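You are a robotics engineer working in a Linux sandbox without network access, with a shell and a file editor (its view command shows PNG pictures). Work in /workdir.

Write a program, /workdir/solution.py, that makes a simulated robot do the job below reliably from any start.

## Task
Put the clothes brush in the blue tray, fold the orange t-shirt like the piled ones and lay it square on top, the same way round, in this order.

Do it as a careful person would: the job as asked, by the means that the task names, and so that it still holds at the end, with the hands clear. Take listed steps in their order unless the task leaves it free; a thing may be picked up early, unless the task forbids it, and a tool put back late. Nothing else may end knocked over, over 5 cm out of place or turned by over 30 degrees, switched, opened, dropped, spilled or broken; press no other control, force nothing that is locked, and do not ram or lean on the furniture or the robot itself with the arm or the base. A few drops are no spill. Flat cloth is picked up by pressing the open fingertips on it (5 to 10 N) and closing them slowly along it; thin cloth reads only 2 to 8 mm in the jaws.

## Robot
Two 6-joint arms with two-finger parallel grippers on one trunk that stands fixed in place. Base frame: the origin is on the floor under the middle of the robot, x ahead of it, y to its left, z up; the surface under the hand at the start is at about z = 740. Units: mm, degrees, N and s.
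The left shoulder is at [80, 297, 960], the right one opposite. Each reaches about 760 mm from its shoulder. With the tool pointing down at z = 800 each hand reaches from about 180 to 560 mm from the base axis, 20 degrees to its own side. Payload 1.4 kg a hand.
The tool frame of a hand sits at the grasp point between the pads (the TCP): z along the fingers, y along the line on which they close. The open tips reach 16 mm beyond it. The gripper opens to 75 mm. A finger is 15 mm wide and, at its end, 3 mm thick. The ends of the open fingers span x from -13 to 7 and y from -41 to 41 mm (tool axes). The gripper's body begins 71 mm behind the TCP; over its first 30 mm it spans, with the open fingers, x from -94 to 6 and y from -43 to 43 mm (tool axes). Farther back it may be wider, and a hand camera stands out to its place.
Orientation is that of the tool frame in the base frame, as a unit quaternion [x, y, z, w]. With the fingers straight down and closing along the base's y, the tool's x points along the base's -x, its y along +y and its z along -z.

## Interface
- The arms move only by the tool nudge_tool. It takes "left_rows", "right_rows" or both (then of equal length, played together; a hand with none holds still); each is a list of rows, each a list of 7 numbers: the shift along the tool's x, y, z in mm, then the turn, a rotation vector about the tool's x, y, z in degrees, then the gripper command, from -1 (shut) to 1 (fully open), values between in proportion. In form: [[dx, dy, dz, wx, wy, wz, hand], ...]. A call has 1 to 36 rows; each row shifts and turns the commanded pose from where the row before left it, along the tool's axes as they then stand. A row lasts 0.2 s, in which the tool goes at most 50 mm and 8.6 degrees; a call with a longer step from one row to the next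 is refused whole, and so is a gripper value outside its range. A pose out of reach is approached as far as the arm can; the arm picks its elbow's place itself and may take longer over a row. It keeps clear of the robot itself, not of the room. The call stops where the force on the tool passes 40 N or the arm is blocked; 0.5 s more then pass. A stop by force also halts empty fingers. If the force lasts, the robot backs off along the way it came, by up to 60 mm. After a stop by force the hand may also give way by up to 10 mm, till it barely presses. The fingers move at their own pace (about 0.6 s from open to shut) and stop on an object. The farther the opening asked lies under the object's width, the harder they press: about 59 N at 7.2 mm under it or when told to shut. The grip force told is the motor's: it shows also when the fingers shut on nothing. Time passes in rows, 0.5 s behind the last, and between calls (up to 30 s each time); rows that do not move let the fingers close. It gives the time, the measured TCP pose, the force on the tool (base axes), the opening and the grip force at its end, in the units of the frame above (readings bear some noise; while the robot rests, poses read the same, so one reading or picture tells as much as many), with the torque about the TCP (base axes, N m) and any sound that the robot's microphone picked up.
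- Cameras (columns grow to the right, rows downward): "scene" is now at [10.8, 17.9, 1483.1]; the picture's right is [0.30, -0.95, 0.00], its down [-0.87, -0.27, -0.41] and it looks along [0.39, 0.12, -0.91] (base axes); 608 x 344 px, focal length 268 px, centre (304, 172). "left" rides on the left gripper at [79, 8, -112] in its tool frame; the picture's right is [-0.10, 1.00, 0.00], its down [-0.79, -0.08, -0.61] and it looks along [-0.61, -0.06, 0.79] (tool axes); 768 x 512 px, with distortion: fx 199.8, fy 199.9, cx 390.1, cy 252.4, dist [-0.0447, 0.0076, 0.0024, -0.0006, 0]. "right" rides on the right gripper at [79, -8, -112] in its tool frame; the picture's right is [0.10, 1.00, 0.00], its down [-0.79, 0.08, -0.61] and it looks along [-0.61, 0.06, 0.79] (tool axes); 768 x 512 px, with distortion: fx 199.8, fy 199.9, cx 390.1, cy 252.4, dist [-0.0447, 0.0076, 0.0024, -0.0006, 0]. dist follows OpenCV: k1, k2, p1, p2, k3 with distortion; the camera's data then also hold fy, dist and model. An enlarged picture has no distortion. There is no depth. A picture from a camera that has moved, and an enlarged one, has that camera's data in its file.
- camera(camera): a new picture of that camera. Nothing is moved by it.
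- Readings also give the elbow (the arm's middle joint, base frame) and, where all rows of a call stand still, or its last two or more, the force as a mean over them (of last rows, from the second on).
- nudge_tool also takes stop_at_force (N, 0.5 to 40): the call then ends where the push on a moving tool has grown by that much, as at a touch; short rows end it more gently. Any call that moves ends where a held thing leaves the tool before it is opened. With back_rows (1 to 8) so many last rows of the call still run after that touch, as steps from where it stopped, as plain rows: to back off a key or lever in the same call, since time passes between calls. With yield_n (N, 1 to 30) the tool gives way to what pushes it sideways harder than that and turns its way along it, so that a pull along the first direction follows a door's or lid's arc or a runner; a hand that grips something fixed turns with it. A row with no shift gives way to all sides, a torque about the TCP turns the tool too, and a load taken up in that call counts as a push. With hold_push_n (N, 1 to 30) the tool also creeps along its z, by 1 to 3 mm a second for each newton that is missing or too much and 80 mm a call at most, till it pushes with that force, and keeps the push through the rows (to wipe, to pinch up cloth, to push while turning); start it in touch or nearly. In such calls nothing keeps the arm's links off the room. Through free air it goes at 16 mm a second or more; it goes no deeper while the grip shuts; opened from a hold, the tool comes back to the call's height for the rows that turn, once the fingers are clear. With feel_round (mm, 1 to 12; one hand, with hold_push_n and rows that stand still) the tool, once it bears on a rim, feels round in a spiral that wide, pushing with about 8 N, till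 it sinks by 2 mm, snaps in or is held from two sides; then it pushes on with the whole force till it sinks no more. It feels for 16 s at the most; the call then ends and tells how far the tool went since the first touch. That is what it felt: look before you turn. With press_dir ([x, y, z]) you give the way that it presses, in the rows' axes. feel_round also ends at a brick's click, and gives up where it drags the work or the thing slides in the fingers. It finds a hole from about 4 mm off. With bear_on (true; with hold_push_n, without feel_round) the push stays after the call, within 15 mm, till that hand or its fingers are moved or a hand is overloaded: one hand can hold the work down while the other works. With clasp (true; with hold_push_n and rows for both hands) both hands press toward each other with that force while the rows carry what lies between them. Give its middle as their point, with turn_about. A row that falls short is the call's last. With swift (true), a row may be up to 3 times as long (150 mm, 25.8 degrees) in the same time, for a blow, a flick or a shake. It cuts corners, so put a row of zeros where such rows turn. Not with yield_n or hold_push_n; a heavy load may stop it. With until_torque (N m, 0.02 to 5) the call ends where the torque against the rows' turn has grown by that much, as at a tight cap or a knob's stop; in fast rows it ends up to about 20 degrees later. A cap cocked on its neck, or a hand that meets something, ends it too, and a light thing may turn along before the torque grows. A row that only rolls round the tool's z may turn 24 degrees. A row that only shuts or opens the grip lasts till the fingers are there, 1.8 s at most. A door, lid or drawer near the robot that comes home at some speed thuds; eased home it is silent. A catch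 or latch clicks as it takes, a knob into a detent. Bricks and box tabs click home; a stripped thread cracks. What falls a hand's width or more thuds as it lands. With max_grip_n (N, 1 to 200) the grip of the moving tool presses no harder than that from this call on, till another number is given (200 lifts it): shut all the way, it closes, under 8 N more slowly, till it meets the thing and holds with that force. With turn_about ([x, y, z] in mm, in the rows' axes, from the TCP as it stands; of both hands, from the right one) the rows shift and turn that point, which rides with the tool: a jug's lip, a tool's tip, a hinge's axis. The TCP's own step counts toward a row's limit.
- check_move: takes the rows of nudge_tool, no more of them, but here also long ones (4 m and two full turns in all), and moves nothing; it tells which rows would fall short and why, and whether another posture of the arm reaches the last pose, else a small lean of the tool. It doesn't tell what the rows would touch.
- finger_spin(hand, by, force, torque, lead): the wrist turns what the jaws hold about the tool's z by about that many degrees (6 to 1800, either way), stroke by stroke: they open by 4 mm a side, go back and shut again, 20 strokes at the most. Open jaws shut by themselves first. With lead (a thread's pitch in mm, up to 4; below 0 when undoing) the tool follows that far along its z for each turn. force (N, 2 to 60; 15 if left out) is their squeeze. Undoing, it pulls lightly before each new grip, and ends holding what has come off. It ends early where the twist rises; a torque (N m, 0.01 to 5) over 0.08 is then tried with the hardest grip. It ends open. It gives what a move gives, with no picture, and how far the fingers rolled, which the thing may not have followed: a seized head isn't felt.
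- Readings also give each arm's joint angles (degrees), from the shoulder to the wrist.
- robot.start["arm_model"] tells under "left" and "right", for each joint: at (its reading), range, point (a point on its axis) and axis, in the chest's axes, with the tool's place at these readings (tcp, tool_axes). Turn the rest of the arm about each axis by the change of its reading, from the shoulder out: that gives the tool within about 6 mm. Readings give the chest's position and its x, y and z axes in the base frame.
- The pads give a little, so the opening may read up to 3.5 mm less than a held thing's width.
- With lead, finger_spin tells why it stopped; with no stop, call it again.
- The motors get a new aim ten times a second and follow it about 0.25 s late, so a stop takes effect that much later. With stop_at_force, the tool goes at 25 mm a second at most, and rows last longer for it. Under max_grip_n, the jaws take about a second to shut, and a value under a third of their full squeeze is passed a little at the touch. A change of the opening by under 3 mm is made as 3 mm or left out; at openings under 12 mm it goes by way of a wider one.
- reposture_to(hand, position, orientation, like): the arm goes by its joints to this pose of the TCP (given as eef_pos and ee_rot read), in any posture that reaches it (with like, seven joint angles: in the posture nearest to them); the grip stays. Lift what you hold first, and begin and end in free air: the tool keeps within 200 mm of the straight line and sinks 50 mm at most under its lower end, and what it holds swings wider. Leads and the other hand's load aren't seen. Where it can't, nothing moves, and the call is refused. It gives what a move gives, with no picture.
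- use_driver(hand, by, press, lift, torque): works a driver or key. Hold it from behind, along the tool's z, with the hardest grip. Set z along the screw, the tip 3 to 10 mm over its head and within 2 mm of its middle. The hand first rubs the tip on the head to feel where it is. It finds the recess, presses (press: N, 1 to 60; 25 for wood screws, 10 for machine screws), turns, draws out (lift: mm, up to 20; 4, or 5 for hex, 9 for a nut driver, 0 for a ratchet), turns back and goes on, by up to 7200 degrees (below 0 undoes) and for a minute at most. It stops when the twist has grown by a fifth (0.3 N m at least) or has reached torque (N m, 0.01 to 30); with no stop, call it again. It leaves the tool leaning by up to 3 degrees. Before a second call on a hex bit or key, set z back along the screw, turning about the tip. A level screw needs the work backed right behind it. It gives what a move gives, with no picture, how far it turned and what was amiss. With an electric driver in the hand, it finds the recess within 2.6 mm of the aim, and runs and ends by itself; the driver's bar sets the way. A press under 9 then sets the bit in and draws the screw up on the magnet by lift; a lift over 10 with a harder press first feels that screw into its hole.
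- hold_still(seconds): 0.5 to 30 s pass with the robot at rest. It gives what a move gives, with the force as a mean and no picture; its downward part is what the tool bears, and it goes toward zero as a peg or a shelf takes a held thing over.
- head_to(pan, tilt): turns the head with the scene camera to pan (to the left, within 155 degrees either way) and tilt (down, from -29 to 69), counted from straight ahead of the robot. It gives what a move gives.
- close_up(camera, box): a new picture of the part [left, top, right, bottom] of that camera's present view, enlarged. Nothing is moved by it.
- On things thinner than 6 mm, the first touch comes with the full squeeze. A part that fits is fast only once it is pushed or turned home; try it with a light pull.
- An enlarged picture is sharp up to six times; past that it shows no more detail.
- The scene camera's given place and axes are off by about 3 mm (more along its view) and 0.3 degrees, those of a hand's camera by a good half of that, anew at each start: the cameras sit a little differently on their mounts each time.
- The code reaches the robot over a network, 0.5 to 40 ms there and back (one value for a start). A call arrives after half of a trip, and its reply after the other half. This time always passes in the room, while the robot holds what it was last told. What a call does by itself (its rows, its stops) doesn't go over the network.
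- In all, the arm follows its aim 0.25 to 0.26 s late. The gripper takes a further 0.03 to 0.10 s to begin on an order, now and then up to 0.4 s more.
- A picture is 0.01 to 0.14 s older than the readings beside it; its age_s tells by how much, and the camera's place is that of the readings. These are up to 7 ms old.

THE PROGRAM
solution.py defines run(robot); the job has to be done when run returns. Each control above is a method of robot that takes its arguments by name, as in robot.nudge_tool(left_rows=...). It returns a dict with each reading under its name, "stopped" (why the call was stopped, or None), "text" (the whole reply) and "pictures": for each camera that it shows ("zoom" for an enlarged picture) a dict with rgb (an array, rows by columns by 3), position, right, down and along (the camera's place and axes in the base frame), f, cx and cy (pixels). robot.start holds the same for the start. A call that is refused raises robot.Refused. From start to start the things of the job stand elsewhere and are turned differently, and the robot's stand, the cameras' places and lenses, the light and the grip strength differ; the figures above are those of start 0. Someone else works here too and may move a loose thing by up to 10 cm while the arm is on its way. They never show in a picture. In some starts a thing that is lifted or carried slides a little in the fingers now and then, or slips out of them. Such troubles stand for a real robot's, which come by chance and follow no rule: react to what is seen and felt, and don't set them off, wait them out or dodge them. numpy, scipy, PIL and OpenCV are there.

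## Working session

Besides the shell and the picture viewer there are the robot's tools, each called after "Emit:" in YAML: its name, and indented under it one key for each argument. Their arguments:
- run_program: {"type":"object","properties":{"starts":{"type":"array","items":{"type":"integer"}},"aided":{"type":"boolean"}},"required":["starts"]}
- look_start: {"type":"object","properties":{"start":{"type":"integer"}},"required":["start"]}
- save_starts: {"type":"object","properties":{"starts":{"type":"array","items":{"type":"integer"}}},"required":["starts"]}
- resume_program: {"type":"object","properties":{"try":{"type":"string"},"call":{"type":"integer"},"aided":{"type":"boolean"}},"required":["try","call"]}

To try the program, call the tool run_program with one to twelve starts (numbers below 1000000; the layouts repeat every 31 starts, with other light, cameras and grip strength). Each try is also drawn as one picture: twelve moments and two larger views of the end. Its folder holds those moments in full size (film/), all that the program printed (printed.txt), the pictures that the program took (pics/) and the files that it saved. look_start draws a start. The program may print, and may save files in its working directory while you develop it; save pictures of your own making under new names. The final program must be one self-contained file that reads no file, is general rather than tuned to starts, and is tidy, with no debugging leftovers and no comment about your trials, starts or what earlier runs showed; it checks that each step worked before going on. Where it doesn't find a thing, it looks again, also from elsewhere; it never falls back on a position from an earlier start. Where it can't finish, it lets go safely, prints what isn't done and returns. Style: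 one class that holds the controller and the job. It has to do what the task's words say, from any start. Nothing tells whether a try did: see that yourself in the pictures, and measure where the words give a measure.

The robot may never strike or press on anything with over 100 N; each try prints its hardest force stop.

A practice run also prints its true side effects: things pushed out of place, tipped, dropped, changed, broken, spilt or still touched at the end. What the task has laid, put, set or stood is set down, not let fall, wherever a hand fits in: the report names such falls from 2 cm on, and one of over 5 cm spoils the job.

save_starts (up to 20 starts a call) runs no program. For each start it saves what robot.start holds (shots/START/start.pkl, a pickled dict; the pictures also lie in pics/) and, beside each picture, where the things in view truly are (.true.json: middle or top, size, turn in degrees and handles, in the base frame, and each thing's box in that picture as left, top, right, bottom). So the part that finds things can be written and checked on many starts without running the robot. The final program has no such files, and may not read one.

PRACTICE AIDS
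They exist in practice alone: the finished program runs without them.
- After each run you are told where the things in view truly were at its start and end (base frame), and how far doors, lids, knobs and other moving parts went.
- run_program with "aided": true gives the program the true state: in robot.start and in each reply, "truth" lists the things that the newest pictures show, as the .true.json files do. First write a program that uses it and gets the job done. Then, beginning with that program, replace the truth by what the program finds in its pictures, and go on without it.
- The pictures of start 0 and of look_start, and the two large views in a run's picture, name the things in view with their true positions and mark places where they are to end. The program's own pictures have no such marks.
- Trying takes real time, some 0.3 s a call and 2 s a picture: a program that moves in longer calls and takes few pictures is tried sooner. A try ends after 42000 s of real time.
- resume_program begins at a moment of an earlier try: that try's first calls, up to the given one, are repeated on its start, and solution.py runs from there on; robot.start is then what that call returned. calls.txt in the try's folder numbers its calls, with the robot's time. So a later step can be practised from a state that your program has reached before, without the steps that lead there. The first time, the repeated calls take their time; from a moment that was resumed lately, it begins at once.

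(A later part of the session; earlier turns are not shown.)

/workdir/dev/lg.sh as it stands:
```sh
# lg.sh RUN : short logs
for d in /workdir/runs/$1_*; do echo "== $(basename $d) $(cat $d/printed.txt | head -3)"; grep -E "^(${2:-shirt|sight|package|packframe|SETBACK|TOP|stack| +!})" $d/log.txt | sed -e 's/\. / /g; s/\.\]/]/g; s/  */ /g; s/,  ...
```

```bash
cd /workdir/dev; python fin.py 047; bash lg.sh 047 'cal|sight|SETBACK|stack|shirt| +!' | head -150
```

```text
== 047_start622 
cal left 1.0 [118,241,162,212,249] [0.7,0.4,-0.5,-2.4,2.5,-0.5] [-12.0,4.0,6.0]
cal right 1.0 [253,360,249,221,200] [-0.1,-0.1,-0.4,1.5,-0.9,-1.9] [5.0,0.0,1.0]
sight left [211 254] [-2 10]
shirt [183 98] 1.9 L [102,104,108,111,125,230,222,174,131] R [187,186,185,185,184,239,276,225,160]
sight left [511 345] [-6 -1]
sight left [510 342] [-7 -3]
shirt [180 96] 2.6 L [103,105,105,100,98,94,92,92,92] R [185,185,185,186,185,239,275,227,161]
sight left [212 -76] [-3 1]
shirt [162 87] 3.6 L [0,103,105,102,99,97,92,86,81] R [0,90,94,110,180,252,222,175,131]
sight left [ 499 -138] [-11 6]
shirt [157 89] 2.9 L [0,103,104,104,101,98,93,85,79] R [0,92,95,93,90,92,95,96,97]
shirt [230 73] -0.1 L [112,114,112,106,99,92,85,79,74] R [80,86,92,95,97,100,101,101,100]
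sight left [247 169] [-1 -2]
sight right [241 13] [-5 -5]
stack print ([-36.0,9.0],0.5) far,left [-11 7] near,right [ 3 -13]
sight left [514 107] [-7 10]
sight right [485 -34] [-11 -5]
stack print ([-23.0,-19.0],-6.5) far,left [ 3 30] near,right [ 6 16]
== 047_start629 
cal left 0.99 [137,265,151,213,241] [0.3,-0.8,-0.8,-0.9,1.0,-1.4] [-7.0,1.0,-5.0]
cal right 1.0 [187,256,192,260,150] [0.4,-0.3,-0.2,1.8,1.8,-2.9] [7.0,9.0,-3.0]
SETBACK move_brush the brush has been moved
sight left [215 298] [-1 2]
shirt [188 147] 1.3 L [87,89,93,97,161,233,206,160,114] R [183,183,182,182,182,238,274,215,144]
sight left [506 382] [ 0 -0]
shirt [184 145] 2.1 L [87,90,93,96,95,95,92,91,94] R [181,182,182,182,183,238,273,217,145]
sight left [215 -24] [ -2 -11]
shirt [180 144] 1.7 L [87,90,93,96,95,95,93,91,90] R [103,107,109,106,169,236,208,159,112]
sight left [512 -77] [-6 1]
shirt [177 145] 1.4 L [83,90,93,96,96,95,94,92,90] R [104,107,109,108,103,101,100,98,99]
shirt [235 80] -1.9 L [99,101,102,102,99,98,96,94,92] R [93,102,105,104,99,97,95,97,98]
sight left [253 159] [ 2 -1]
sight right [242 4] [-3 -5]
stack print ([-31.0,13.0],-0.2) far,left [-9 6] near,right [ 2 -13]
sight left [504 78] [-5 5]
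sight right [467 -42] [-6 3]
stack print ([-26.0,-1.0],-0.9) far,left [-5 20] near,right [ 5 10]
== 047_start636 
cal left 1.0 [80,218,162,223,260] [-0.3,-1.1,-0.0,1.0,-1.5,2.7] [5.0,5.0,-9.0]
cal right 0.93 [287,279,275,241,229] [0.4,-0.6,0.2,1.9,0.3,-4.6] [9.0,4.0,-2.0]
sight left [253 227] [-5 1]
shirt [226 76] 1.9 L [82,87,91,94,164,235,200,154,108] R [184,183,182,181,180,238,273,206,135]
sight left [538 311] [ 3 -3]
shirt [224 74] 2.4 L [83,87,92,93,95,95,92,97,98] R [183,183,183,182,182,238,273,208,130]
shirt [226 158] 1.4 L [83,88,92,93,95,96,95,98,100] R [184,184,184,183,182,239,275,206,130]
sight left [254 -14] [-4 -2]
shirt [217 151] 1.7 L [82,87,92,94,96,96,96,96,97] R [89,91,94,107,177,239,211,156,103]
sight left [549 -75] [-2 -0]
shirt [216 152] 1.1 L [81,87,92,95,97,98,94,93,91] R [89,92,96,98,97,100,102,101,100]
shirt [248 74] -0.1 L [85,91,96,98,99,99,96,96,96] R [87,91,95,97,98,99,100,98,98]
sight left [259 141] [-0 -1]
sight right [261 5] [-4 -3]
stack print ([-31.0,14.0],0.0) far,left [-10 6] near,right [ 6 -14]
sight left [505 84] [-2 6]
sight right [460 -46] [-5 3]
stack print ([-19.0,-16.0],-1.0) far,left [-7 12] near,right [ 9 -3]
== 047_start638 
cal left 0.97 [77,228,170,219,316] [0.0,-1.1,0.2,-1.1,0.1,2.2] [-10.0,-4.0,-5.0]
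cal right 1.0 [175,335,277,269,219] [0.3,-0.2,0.9,0.2,1.2,0.4] [-1.0,-6.0,3.0]
sight left [253 218] [-3 -1]
shirt [230 58] 3.0 L [88,93,96,97,155,231,201,158,113] R [181,179,181,181,180,237,273,212,144]
sight left [538 298] [1 1]
shirt [228 57] 3.5 L [88,94,96,97,99,98,96,91,93] R [180,179,180,181,180,238,274,214,143]
shirt [232 181] 2.1 L [90,96,96,97,97,98,98,95,95] R [180,180,181,182,182,238,276,212,139]
sight left [263 13] [-3 -1]
shirt [224 175] 2.4 L [88,94,96,98,99,99,98,94,92] R [91,93,95,97,165,232,207,159,113]
sight left [559 -39] [-2 2]
shirt [223 176] 2.1 L [88,94,96,99,100,100,97,94,91] R [90,93,96,98,100,96,93,89,97]
shirt [253 78] -1.4 L [91,98,99,101,100,99,96,93,90] R [92,96,99,100,101,99,96,91,97]
sight left [267 151] [-2 -0]
sight right [265 4] [-5 -2]
stack print ([-32.0,15.0],-0.4) far,left [-8 7] near,right [ 6 -13]
sight left [509 84] [-3 10]
sight right [469 -46] [-12 -0]
stack print ([-22.0,-15.0],-6.1) far,left [ 3 30] near,right [9 5]
== 047_start639 Not done: fold the t-shirt; lay the t-shirt on the pile (the t-shirt does not fold in half).
cal left 0.84 [0,226,205,178,197] [-0.3,-0.5,0.6,8.2,-0.6,5.1] [41.0,3.0,-8.0]
cal right 1.0 [217,265,176,224,208] [0.1,-0.4,0.5,-1.3,-0.3,4.5] [1.0,-8.0,-0.0]
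sight left [215 391] [-1 -3]
shirt [195 235] 2.0 L [86,86,87,88,158,231,190,145,101] R [180,180,180,180,179,238,274,210,139]
sight left [502 462] [ 6 -1]
shirt [192 233] 2.6 L [87,87,87,88,85,85,86,87,91] R [179,179,180,181,180,238,275,211,137]
sight left [224 67] [ 1 -4]
shirt [177 226] 3.5 L [33,86,87,87,87,86,85,79,81] R [87,94,100,126,147,246,238,179,127]
sight left [529 -6] [ 3 -2]
shirt [172 227] 2.8 L [0,85,87,88,89,88,85,81,80] R [0,94,99,97,94,95,101,106,107]
shirt [244 81] -0.9 L [87,92,95,96,96,94,88,88,87] R [91,96,99,91,96,94,95,95,85]
 ! left hand out of reach,approached as far as the arm can: row 19 (row 19: the arm would meet the other arm; short by 6.0 mm and 
 ! right hand out of reach,approached as far as the arm can: row 19 (row 19: the arm would meet the other arm; short by 9.0 mm and
 ! left hand out of reach,approached as far as the arm can: row 6 (row 6: the arm would meet the other arm; short by 8.0 mm and 5.
 ! right hand out of reach,approached as far as the arm can: row 6 (row 6: the arm would meet the other arm; short by 9.0 mm and 4
 ! left hand out of reach,approached as far as the arm can: row 1 (row 1: the arm would meet the other arm; short by 8.0 mm and 4.
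 ! right hand out of reach,approached as far as the arm can: row 1 (row 1: the arm would meet the other arm; short by 10.0 mm and 
 ! stopped in row 1 (left hand): the arm was blocked (arm near the other arm); the commanded pose is now the measured one
SETBACK lay_hem_on_collar stopped in row 1 (left hand): the arm was blocked (arm near the other arm); the commanded pose is now th
 ! right hand out of reach,approached as far as the arm can: row 19 (row 19: the arm would meet the other arm; short by 11.0 mm an
 ! left hand out of reach,approached as far as the arm can: row 6 (row 6: the arm would meet the other arm; short by 8.0 mm and 5.
 ! right hand out of reach,approached as far as the arm can: row 6 (row 6: the arm would meet the other arm; short by 9.0 mm and 4
 ! left hand out of reach,approached as far as the arm can: row 1 (row 1: the arm would meet the other arm; short by 8.0 mm and 4.
 ! right hand out of reach,approached as far as the arm can: row 1 (row 1: the arm would meet the other arm; short by 9.0 mm and 4
 ! stopped in row 1 (left hand): the arm was blocked (arm near the other arm); the commanded pose is now the measured one
SETBACK lay_hem_on_collar stopped in row 1 (left hand): the arm was blocked (arm near the other arm); the commanded pose is now th
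 ! right hand out of reach,approached as far as the arm can: row 19 (row 19: the arm would meet the other arm; short by 12.0 mm an
 ! left hand out of reach,approached as far as the arm can: row 6 (row 6: the arm would meet the other arm; short by 9.0 mm and 5.
 ! right hand out of reach,approached as far as the arm can: row 6 (row 6: the arm would meet the other arm; short by 9.0 mm and 4
 ! left hand out of reach,approached as far as the arm can: row 1 (row 1: the arm would meet the other arm; short by 7.0 mm and 4.
 ! right hand out of reach,approached as far as the arm can: row 1 (row 1: the arm would meet the other arm; short by 10.0 mm and 
 ! stopped in row 1 (left hand): the arm was blocked (arm near the other arm); the commanded pose is now the measured one
SETBACK lay_hem_on_collar stopped in row 1 (left hand): the arm was blocked (arm near the other arm); the commanded pose is now th
 ! left hand out of reach,approached as far as the arm can: row 19 (row 19: the arm would meet the other arm; short by 5.0 mm and 
 ! right hand out of reach,approached as far as the arm can: row 19 (row 19: the arm would meet the other arm; short by 11.0 mm an
 ! left hand out of reach,approached as far as the arm can: row 6 (row 6: the arm would meet the other arm; short by 8.0 mm and 4.
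 ! right hand out of reach,approached as far as the arm can: row 6 (row 6: the arm would meet the other arm; short by 9.0 mm and 4
 ! left hand out of reach,approached as far as the arm can: row 1 (row 1: the arm would meet the other arm; short by 7.0 mm and 4.
 ! right hand out of reach,approached as far as the arm can: row 1 (row 1: the arm would meet the other arm; short by 10.0 mm and 
 ! stopped in row 1 (left hand): the arm was blocked (arm near the other arm); the commanded pose is now the measured one
SETBACK lay_hem_on_collar stopped in row 1 (left hand): the arm was blocked (arm near the other arm); the commanded pose is now th
== 047_start641 
cal left 0.98 [130,245,186,231,196] [0.9,-0.2,0.1,2.1,3.6,0.7] [8.0,-3.0,-2.0]
cal right 0.97 [211,279,203,285,164] [0.2,-0.6,0.2,1.0,0.2,-1.5] [8.0,7.0,-6.0]
sight left [262 345] [-5 0]
shirt [237 189] 2.0 L [83,87,90,94,161,234,199,154,107] R [180,180,180,180,180,238,274,210,142]
sight left [549 423] [2 2]
shirt [235 187] 2.5 L [83,88,91,94,96,98,97,98,96] R [180,180,180,181,181,238,274,213,138]
sight left [267 21] [-6 -1]
shirt [227 190] 1.3 L [82,86,91,94,97,99,97,96,94] R [97,100,101,113,135,237,218,162,111]
sight left [564 -41] [-7 -0]
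shirt [226 191] 0.5 L [80,86,91,95,99,100,96,93,89] R [98,100,101,100,100,98,106,105,95]
shirt [250 73] -0.2 L [90,94,99,101,102,101,98,94,92] R [95,97,99,97,98,97,103,101,90]
sight left [261 144] [-3 1]
sight right [264 -4] [ 1 -3]
stack print ([-31.0,11.0],-0.2) far,left [-9 4] near,right [ 8 -11]
sight left [490 100] [-11 8]
sight right [480 -25] [1 4]
stack print ([-19.0,-11.0],-4.8) far,left [ 3 16] near,right [11 6]
```

```bash
cd /workdir/dev; wc job.py; sed -n 1,420p job.py
```

```text
 1041  6865 56165 job.py
"""Puts the clothes brush in the tray, folds the t-shirt and lays it on the pile.

The shirt lies face down. Its sides are folded in and its hem is laid on its collar. The package is then
turned round on the table, picked up by its fold and laid on the pile, which turns it face up.
Lengths are in mm and angles in degrees, save the joints' angles. Places on the shirt are (u, v):
u runs from the middle of the hem to the collar, v to the left of that line.
"""
import re

import cv2
import numpy as np
from scipy.spatial import cKDTree
from scipy.spatial.transform import Rotation

HANDS = ("left", "right")
UP = np.array([0.0, 0.0, 1.0])
TABLE = 740.0
PILE_TOP = TABLE + 41
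BRUSH_SIZE, TRAY_SIZE, FOLDED_SIZE = (124, 40), (185, 95), (244, 215)
# How far from the shirt's middle its left (1) and right (-1) side are turned over, at the hem and at the sleeve.
HEM_LINE, SLEEVE_LINE = {1: 102, -1: 106}, {1: 111, -1: 115}
MAP_X, MAP_Y = (150, 880), (-680, 700)
HIDDEN = 190  # the chest hides the table up to this x
VIEWS = ((0, 60), (-20, 55), (20, 55), (0, 48))
# From over these places each hand looks at the flat shirt, to learn how far it is from where it is read.
LOOKOUTS = {"left": ((310, 400, 900), (540, 380, 900), (560, 40, 900), (420, -250, 980), (300, 40, 900)),
            "right": ((330, -330, 900), (520, -330, 1000), (520, -60, 900), (400, 100, 900), (300, -100, 900))}

TIP = np.array([-3.0, 0.0, 16.0])
JOINTS = [0, 1, 3, 4, 5, 6]
STIFFNESS = np.array([80.0, 80.0, 80.0, 20.0, 20.0, 20.0])
# How wrong an arm's model may be: the joints' zeros, their gains (degrees a radian) and the TCP at the start.
DOUBTS = np.array([1.0, 1.0, 1.0, 3.0, 3.0, 3.0] + [0.3, 0.9, 0.3, 0.3, 0.2, 0.2] + [4.0] * 3)
# Balls that wrap an arm at the joint angles UPRIGHT: link, then x, y, z from the shoulder, then radius.
UPRIGHT = np.radians([0, 0, 90, 90, 90, 0])
BALLS = np.array([[1, 20, 0, 0, 58], [1, 20, 0, 120, 42], [1, 15, 0, 241, 57], [2, 44, 36, 315, 52],
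                  [2, 44, -36, 315, 52], [2, 116, 0, 328, 40], [2, 166, 0, 328, 38], [2, 214, 0, 332, 42],
                  [3, 265, 0, 317, 52], [3, 326, 0, 255, 43], [4, 270, 0, 255, 35], [5, 267, 0, 225, 33],
                  [5, 130, 0, 202, 10], [5, 170, 0, 200, 3], [5, 225, 0, 84, 18], [5, 219, 38, 140, 4],
                  [5, 219, -38, 140, 4], [5, 308, 32, 140, 7], [5, 308, -32, 140, 7]], float)
# The corners of a gripper's body and camera, in its tool frame.
CORNERS = np.array([[6, 43, -71], [6, -43, -71], [-94, 43, -71], [-94, -43, -71],
                    [104, 20, -100], [104, -20, -100], [75, 20, -88], [75, -20, -88]], float)


def unit(v):
    return np.asarray(v, float) / np.linalg.norm(v)


def at_height(p, z):
    return np.array([p[0], p[1], z], float)


def heading(d):
    return np.degrees(np.arctan2(d[1], d[0]))


def toward(degrees):
    return np.array([np.cos(np.radians(degrees)), np.sin(np.radians(degrees))])


def wrapped(degrees, period=360):
    return (degrees + period / 2) % period - period / 2


def turn(axis, degrees):
    return Rotation.from_rotvec(unit(axis) * np.radians(degrees)).as_matrix()


def lean(direction, degrees):
    """The rotation that swings downward fingers out in this level direction."""
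    return turn([direction[1], -direction[0], 0.0], degrees)


def facing(yaw, tilt=0.0):
    """Fingers down, closing across the heading yaw, and swung out along it by tilt."""
    return lean(toward(yaw), tilt) @ turn(UP, yaw) @ np.diag([-1.0, 1.0, -1.0])


def rotvec(matrix):
    return Rotation.from_matrix(matrix).as_rotvec()


def blend(a, b, share):
    return a @ Rotation.from_rotvec(rotvec(a.T @ b) * share).as_matrix()


def frame(origin, degrees):
    """A frame on the table, as a 3 x 3 matrix."""
    return np.array([[*toward(degrees), 0], [*toward(degrees + 90), 0], [*origin, 1]]).T


def placed(f, points):
    return np.asarray(points, float) @ f[:2, :2].T + f[:2, 2]


def local(f, points):
    return (np.asarray(points, float) - f[:2, 2]) @ f[:2, :2]


def bearing(f):
    return heading(f[:2, 0])


def spaced(course, shares):
    """The points at these shares of the length of a course, whose points begin with x, y and z."""
    course = np.array(course, float)
    way = np.r_[0, np.cumsum(np.linalg.norm(np.diff(course[:, :3], axis=0), axis=1))]
    return [[np.interp(s * way[-1], way, column) for column in course.T] for s in shares]


def drape(hang, friction=0.4):
    """The way that lays hanging cloth of this length down flat, as pairs of the share of the way and the height.

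    What still hangs forms a catenary, kept taut by the friction of what already lies.
    """
    lying = np.linspace(1, hang - 15, 30)
    pull, free = friction * lying, hang - lying
    return zip((lying + pull * np.arcsinh(free / pull)) / hang, np.hypot(free, pull) - pull)


def orange(red, green, blue):
    return (green < 0.62 * red) & (blue < 0.46 * red) & (red > 0.15)


def brown(red, green, blue):
    return (green > 0.6 * red) & (green < 0.86 * red) & (blue < 0.72 * red) & (red > 0.12) & (red < 0.7)


def bluish(red, green, blue):
    return (blue > 1.45 * red) & (blue > 1.2 * green) & (blue > 0.1)


def whitish(*colours):
    return (np.min(colours, 0) > 0.35) & (np.min(colours, 0) > 0.7 * np.max(colours, 0))


def outlines(mask, least):
    """The outlines of the patches in a view from above, as points on the table."""
    mask = cv2.morphologyEx(mask.astype(np.uint8), cv2.MORPH_OPEN, np.ones((5, 5), np.uint8))
    found = cv2.findContours(mask, cv2.RETR_EXTERNAL, cv2.CHAIN_APPROX_NONE)[0]
    return [c[:, 0, ::-1] + np.array([MAP_X[0], MAP_Y[0]], float) for c in found if cv2.contourArea(c) > least]


def filled(outline):
    mask = np.zeros((MAP_X[1] - MAP_X[0], MAP_Y[1] - MAP_Y[0]), np.uint8)
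    return cv2.fillPoly(mask, [np.round(outline - [MAP_X[0], MAP_Y[0]])[:, ::-1].astype(np.int32)], 1)


def area(outline):
    return cv2.contourArea(outline.astype(np.float32))


def box_of(outline, along=None):
    """The tightest rectangle: its frame, length and width. It runs nearest to along, or else the long way."""
    centre, size, angle = cv2.minAreaRect(outline.astype(np.float32))
    if along is None:
        along = wrapped(angle + 90 * (size[0] < size[1]), 180)
    f = frame(centre, along + wrapped(angle - along, 90))
    return (f, *np.ptp(local(f, outline), axis=0))


def outermost(outline, direction, inset):
    """The point farthest in this direction that lies at least inset inside the outline."""
    inside = np.argwhere(cv2.distanceTransform(filled(outline), cv2.DIST_L2, 5) >= inset) + [MAP_X[0], MAP_Y[0]]
    return inside[np.argmax(inside @ direction)].astype(float)


def normals(outline):
    along = np.roll(outline, -6, 0) - np.roll(outline, 6, 0)
    return np.c_[-along[:, 1], along[:, 0]] / (np.linalg.norm(along, axis=1)[:, None] + 1e-9)


def register(old, new, motion):
    """Refines the rigid motion that takes the unchanged stretches of the old outline onto the new one."""
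    tree, old_normals, new_normals = cKDTree(new), normals(old), normals(new)
    for limit in np.r_[np.linspace(40, 4, 20), [4] * 5]:
        points = placed(motion, old)
        distance, nearest = tree.query(points)
        alike = np.sum(old_normals @ motion[:2, :2].T * new_normals[nearest], 1) > 0.9
        use = (distance < limit) & alike & (points[:, 0] > 195)
        if use.sum() < 30:
            break
        centre, normal = points[use].mean(0), new_normals[nearest[use]]
        arm = points[use] - centre
        slope = np.c_[normal, (arm[:, 0] * normal[:, 1] - arm[:, 1] * normal[:, 0]) / 200]
        gap = np.sum((new[nearest[use]] - points[use]) * normal, 1)
        step = np.linalg.solve(slope.T @ slope + 2 * np.eye(3), slope.T @ gap)
        motion = frame(centre + step[:2], np.degrees(step[2] / 200)) @ frame(-centre, 0) @ motion
    return motion


class Halt(Exception):
    """The job cannot be finished."""


class Setback(Exception):
    """One attempt at a step has failed."""


class ShirtFolder:
    def __init__(self, robot):
        self.robot, self.state = robot, robot.start
        self.models = {h: self.read_arm(robot.start["arm_model"][h], robot.start["chest position"]) for h in HANDS}
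        self.arms = dict(self.models)  # the models are the arms as they are read; these become the true ones
        self.aim, self.joints, self.astray, self.gap = {}, {}, set(), dict.fromkeys(HANDS, 75.0)
        self.view = self.scene = self.shirt = self.outline = self.cuffs = self.front = None
        self.things = {}
        for hand in HANDS:
            self.read_pose(hand)
        self.rest = {h: self.solve({h: (np.array([310.0, side * 560.0, 945.0]), facing(side * 35, 10))}, self.joints)[h]
                     for h, side in zip(HANDS, (1, -1))}

    # ------------------------------------------------------------------ kinematics

    def read_arm(self, model, chest):
        axes = np.array([unit(model["axis"][j]) for j in JOINTS])
        limits = np.radians(np.array(model["range"])[JOINTS] + [4.0, -4.0])
        limits[2, 0] = np.radians(34.0)
        arm = dict(zero=np.radians(np.array(model["at"])[JOINTS]), offset=0.0, gain=1.0, limits=limits, axes=axes,
                   cross=np.array([np.cross(np.eye(3), a) for a in axes]),
                   points=np.array(model["point"])[JOINTS] + chest, tcp=np.array(model["tcp"]) + chest,
                   tool=Rotation.from_matrix(np.array(model["tool_axes"]).T).as_matrix())
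        rot, shift = (a[0, BALLS[:, 0].astype(int)] for a in self.links(arm, UPRIGHT))
        arm["balls"] = np.einsum("bji,bj->bi", rot, BALLS[:, 1:4] + at_height(arm["points"][0], chest[2]) - shift)
        return arm

    def amended(self, hand, errors):
        """The arm whose model has these errors, listed as in DOUBTS."""
        model = self.models[hand]
        arm = dict(model, offset=np.radians(errors[:6]), gain=1 + np.radians(errors[6:12]))
        shift = model["tcp"] + errors[12:] - self.tool(arm, model["zero"])[0][0]
        return dict(arm, points=model["points"] + shift, tcp=model["tcp"] + shift)

    def shoulder(self, hand):
        return self.arms[hand]["points"][0, :2]

    @staticmethod
    def links(arm, q):
        """How each link is turned and shifted against the arm's model, for a batch of joint sets."""
        angles = (np.atleast_2d(q) - arm["zero"]) * arm["gain"] + arm["offset"]
        rots, shifts = [np.tile(np.eye(3), (len(angles), 1, 1))], [np.zeros((len(angles), 3))]
        for k, point, angle in zip(arm["cross"], arm["points"], angles.T[..., None, None]):
            rots.append(rots[-1] @ (np.eye(3) + np.sin(angle) * k + (1 - np.cos(angle)) * (k @ k)))
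            shifts.append(shifts[-1] + (rots[-2] - rots[-1]) @ point)
        return np.stack(rots[1:], 1), np.stack(shifts[1:], 1)

    def tool(self, arm, q):
        """TCP and tool axes, for a batch of joint sets."""
        rot, shift = self.links(arm, q)
        return rot[:, 5] @ arm["tcp"] + shift[:, 5], rot[:, 5] @ arm["tool"]

    def balls(self, hand, q):
        """The centres of the balls that wrap the arm, for a batch of joint sets."""
        rot, shift = (a[:, BALLS[:, 0].astype(int)] for a in self.links(self.models[hand], q))
        return np.einsum("nbij,bj->nbi", rot, self.models[hand]["balls"]) + shift

    def pose(self, hand, q):
        """Fingertip place and tool axes at these joints."""
        (tcp,), (rot,) = self.tool(self.arms[hand], q)
        return tcp + rot @ TIP, rot

    def misreading(self, hand, arm, q):
        """The rotation and shift that take the hand from where it is read at these joints to where this arm has it."""
        (tcp,), (rot,) = self.tool(arm, q)
        (read_tcp,), (read_rot,) = self.tool(self.models[hand], q)
        return rot @ read_rot.T, tcp - rot @ read_rot.T @ read_tcp

    def pressing(self, hand, q, force):
        """The joint aim that makes the soft arm press straight down with this force."""
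        arm = self.arms[hand]
        rot, shift = self.links(arm, q)
        tcp = rot[:, 5] @ arm["tcp"] + shift[:, 5]
        lever = tcp[:, None] - np.einsum("nlij,lj->nli", rot, arm["points"]) - shift
        rise = np.cross(np.einsum("nlij,lj->nli", rot, arm["axes"]), lever)[..., 2]
        return q - (force * rise / 1000 / STIFFNESS).reshape(np.shape(q))

    def pressed(self, joints, force):
        return {h: self.pressing(h, q, force) for h, q in joints.items()}

    @staticmethod
    def room(shapes):
        """How far the balls are from the other arm's, and from the robot's body."""
        radii = BALLS[:, 4]
        apart = np.linalg.norm(shapes["left"][:, :, None] - shapes["right"][:, None], axis=-1) - radii[:, None] - radii
        gaps = [apart.reshape(len(apart), -1) - 16]
        for centres in shapes.values():
            x, y, z = np.broadcast_to(centres, (len(apart),) + centres.shape[1:])[:, 8:].transpose(2, 0, 1)
            ahead, above = x - 164, z - 861
            chest = np.hypot(np.maximum(ahead, 0), np.maximum(above, 0)) + np.minimum(np.maximum(ahead, above), 0)
            shoulder = np.sqrt((x - 64) ** 2 + (np.abs(y) - 299) ** 2 + np.maximum(z - 1017, 0) ** 2) - 60
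            gaps += [chest - radii[8:] - 12, shoulder - radii[8:] - 14]
        return np.concatenate(gaps, 1)

    def ground(self, points):
        """The height of the table under these points, with the pile and the tray on it."""
        height = np.full(points.shape[:-1], TABLE)
        for name, size in (("pile", FOLDED_SIZE), ("tray", TRAY_SIZE)):
            if name in self.things:
                beyond = (np.abs(local(self.things[name], points[..., :2])) - np.array(size) / 2).max(-1)
                height = np.maximum(height, PILE_TOP - np.maximum(beyond - 15, 0))
        return height

    def solve(self, goals, start, force=0.0, level=False, margin=0.0):
        """Joints that bring each hand's fingertips to its goal, with the tool turned as near to the wish as can be.

        With level, both fingertips stay at one height; with force, the arm also keeps clear while it presses.
        """
        hands = list(goals)
        before = q = np.concatenate([start[h] for h in hands])
        low, high = np.concatenate([self.arms[h]["limits"] for h in hands]).T
        idle = {h: self.balls(h, start[h]) for h in HANDS}

        def misfit(batch):
            shapes, pressed = dict(idle), dict(idle)
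            terms = [0.3 * (batch - before), 300 * (batch - np.clip(batch, low, high))]
            for i, hand in enumerate(hands):
                joints = batch[:, 6 * i:6 * i + 6]
                (tcp, rot), shapes[hand] = self.tool(self.arms[hand], joints), self.balls(hand, joints)
                corners = tcp[:, None] + CORNERS @ rot.transpose(0, 2, 1)
                terms += [tcp + rot @ TIP - goals[hand][0], 6.0 * rotvec(rot @ goals[hand][1].T),
                          np.minimum(corners[..., 2] - TABLE - 1.3 * (self.ground(corners) - TABLE) - 10, 0)]
                if level:
                    terms.append(100.0 * rot[:, 2:, 1])
                if force:
                    pressed[hand] = self.balls(hand, self.pressing(hand, joints, force))
            terms += [np.minimum(self.room(s) - margin, 0) for s in ((shapes, pressed) if force else (shapes,))]
            return np.concatenate(terms, 1)

        probe, damping = np.vstack([np.zeros(len(q)), 1e-5 * np.eye(len(q))]), 1.0
        terms = misfit(q + probe)
        for count in range(60):
            slope = (terms[1:] - terms[0]) / 1e-5
            step = -np.linalg.solve(slope @ slope.T + damping * np.eye(len(q)), slope @ terms[0])
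            step *= min(1.0, 0.3 / max(np.abs(step).max(), 1e-9))
            trial = misfit(q + step + probe)
            slack = 40.0 if damping <= 1.0 and count < 25 else 0.0
            if trial[0] @ trial[0] < terms[0] @ terms[0] + slack:
                q, terms, damping = q + step, trial, max(damping / 4, 1.0)
            else:
                damping *= 8
            if np.abs(step).max() < 1e-3:
                break
        return {h: q[6 * i:6 * i + 6] for i, h in enumerate(hands)}

    def reach(self, goals, **limits):
        """Joints for these goals, sought from a posture in the middle of the joints' ranges."""
        seed = dict(self.rest)
        for hand, (tip, _) in goals.items():
            arm = self.arms[hand]
            swing = heading(tip - arm["points"][0]) - heading(arm["points"][3] - arm["points"][0])
            seed[hand] = np.r_[arm["zero"][0] + np.radians(swing) * arm["axes"][0, 2], np.radians([45, 85, 40, 90, 0])]
        return self.solve(goals, seed, **limits)

    def plan(self, waypoints, start=None, **limits):
        """Joint sets along a list of goals."""
        now, steps = {**self.joints, **(start or {})}, []
        for goals in waypoints:
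            steps.append(self.solve(goals, now, **limits))
            now.update(steps[-1])
        return steps

    def transit(self, target, clear=TABLE + 120):
        """Joint sets that lead to the target by a way that keeps the fingers high."""
        shares, ways = np.linspace(0, 1, 41), {}
        for hand, q in target.items():
            tcp, rot = self.tool(self.arms[hand], self.joints[hand] + shares[:, None] * (q - self.joints[hand]))
            tips = tcp + rot @ TIP
            straight = tips[0] + shares[:, None] * (tips[-1] - tips[0])
            tips[:, :2] = np.where(straight[:, :1] > tips[:, :1], straight[:, :2], tips[:, :2])
            cones = [tips[i, 2] + np.linalg.norm(tips[:, :2] - tips[i, :2], axis=1) for i in (0, -1)]
            tips[:, 2] = np.maximum(straight[:, 2], np.minimum(clear, np.minimum(*cones)))
            ways[hand] = (tips, rot)
        effort = np.max([np.maximum(np.linalg.norm(np.diff(t, axis=0), axis=1) / 42,
                                    np.linalg.norm(rotvec(r[:-1].transpose(0, 2, 1) @ r[1:]), axis=1) / 0.125)
                         for t, r in ways.values()], axis=0)
        picks = np.nonzero(np.diff(np.floor(np.r_[0, np.cumsum(effort)])))[0] + 1
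        waypoints = [{h: (t[i], r[i]) for h, (t, r) in ways.items()} for i in picks if i < 40]
        return self.plan(waypoints, margin=8.0) + [target]

    def tilt_for(self, hand, spot, least=0.0):
        """How far the fingers must swing out for the arm to reach this spot on the table."""
        return float(np.clip((np.linalg.norm(spot - self.shoulder(hand)) - 440) / 5.2, least, 42))

    # ------------------------------------------------------------------ motion

    def read_joints(self, hand):
        return np.radians(np.array(self.state[hand + "_joint angles"])[JOINTS])

    def read_pose(self, hand):
        self.aim[hand] = (np.array(self.state[hand + "_eef_pos"], float),
                          Rotation.from_quat(self.state[hand + "_ee_rot"]).as_matrix())
        self.joints[hand] = self.read_joints(hand)

    def read_tip(self, hand):
        return self.pose(hand, self.read_joints(hand))[0]

    def shortfall(self):
        """By how much each soft arm now rests off its aim."""
        return {h: np.clip(self.pose(h, self.joints[h])[0] - self.read_tip(h), -15, 15) for h in HANDS}

    def rows_for(self, steps, gaps):
        """The rows of nudge_tool for these joint sets and openings, and what is commanded after each row."""
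        aim, rows, ends = dict(self.aim), {h: [] for h in steps[0]}, []
        for step, gap in zip(steps, gaps):
            goal = {h: [a[0] for a in self.tool(self.models[h], q)] for h, q in step.items()}
            parts = max(max(np.linalg.norm(p - aim[h][0]) / 49, np.linalg.norm(rotvec(aim[h][1].T @ r)) / 0.148)
                        for h, (p, r) in goal.items())
            for remaining in range(int(parts) + 1, 0, -1):
                for hand, (p, r) in goal.items():
                    p0, r0 = aim[hand]
                    p1, r1 = aim[hand] = (p0 + (p - p0) / remaining, blend(r0, r, 1 / remaining))
                    grip = (self.gap[hand] if gap is None else gap) / 37.5 - 1
                    rows[hand].append(np.r_[r0.T @ (p1 - p0), np.degrees(rotvec(r0.T @ r1)), grip].tolist())
                ends.append((dict(aim), step, gap))
        return rows, ends

    def play(self, steps, gaps=None):
        """Moves through these joint sets; gaps is the opening, or one for each set."""
        rows, ends = self.rows_for(steps, gaps if isinstance(gaps, list) else [gaps] * len(steps))
```

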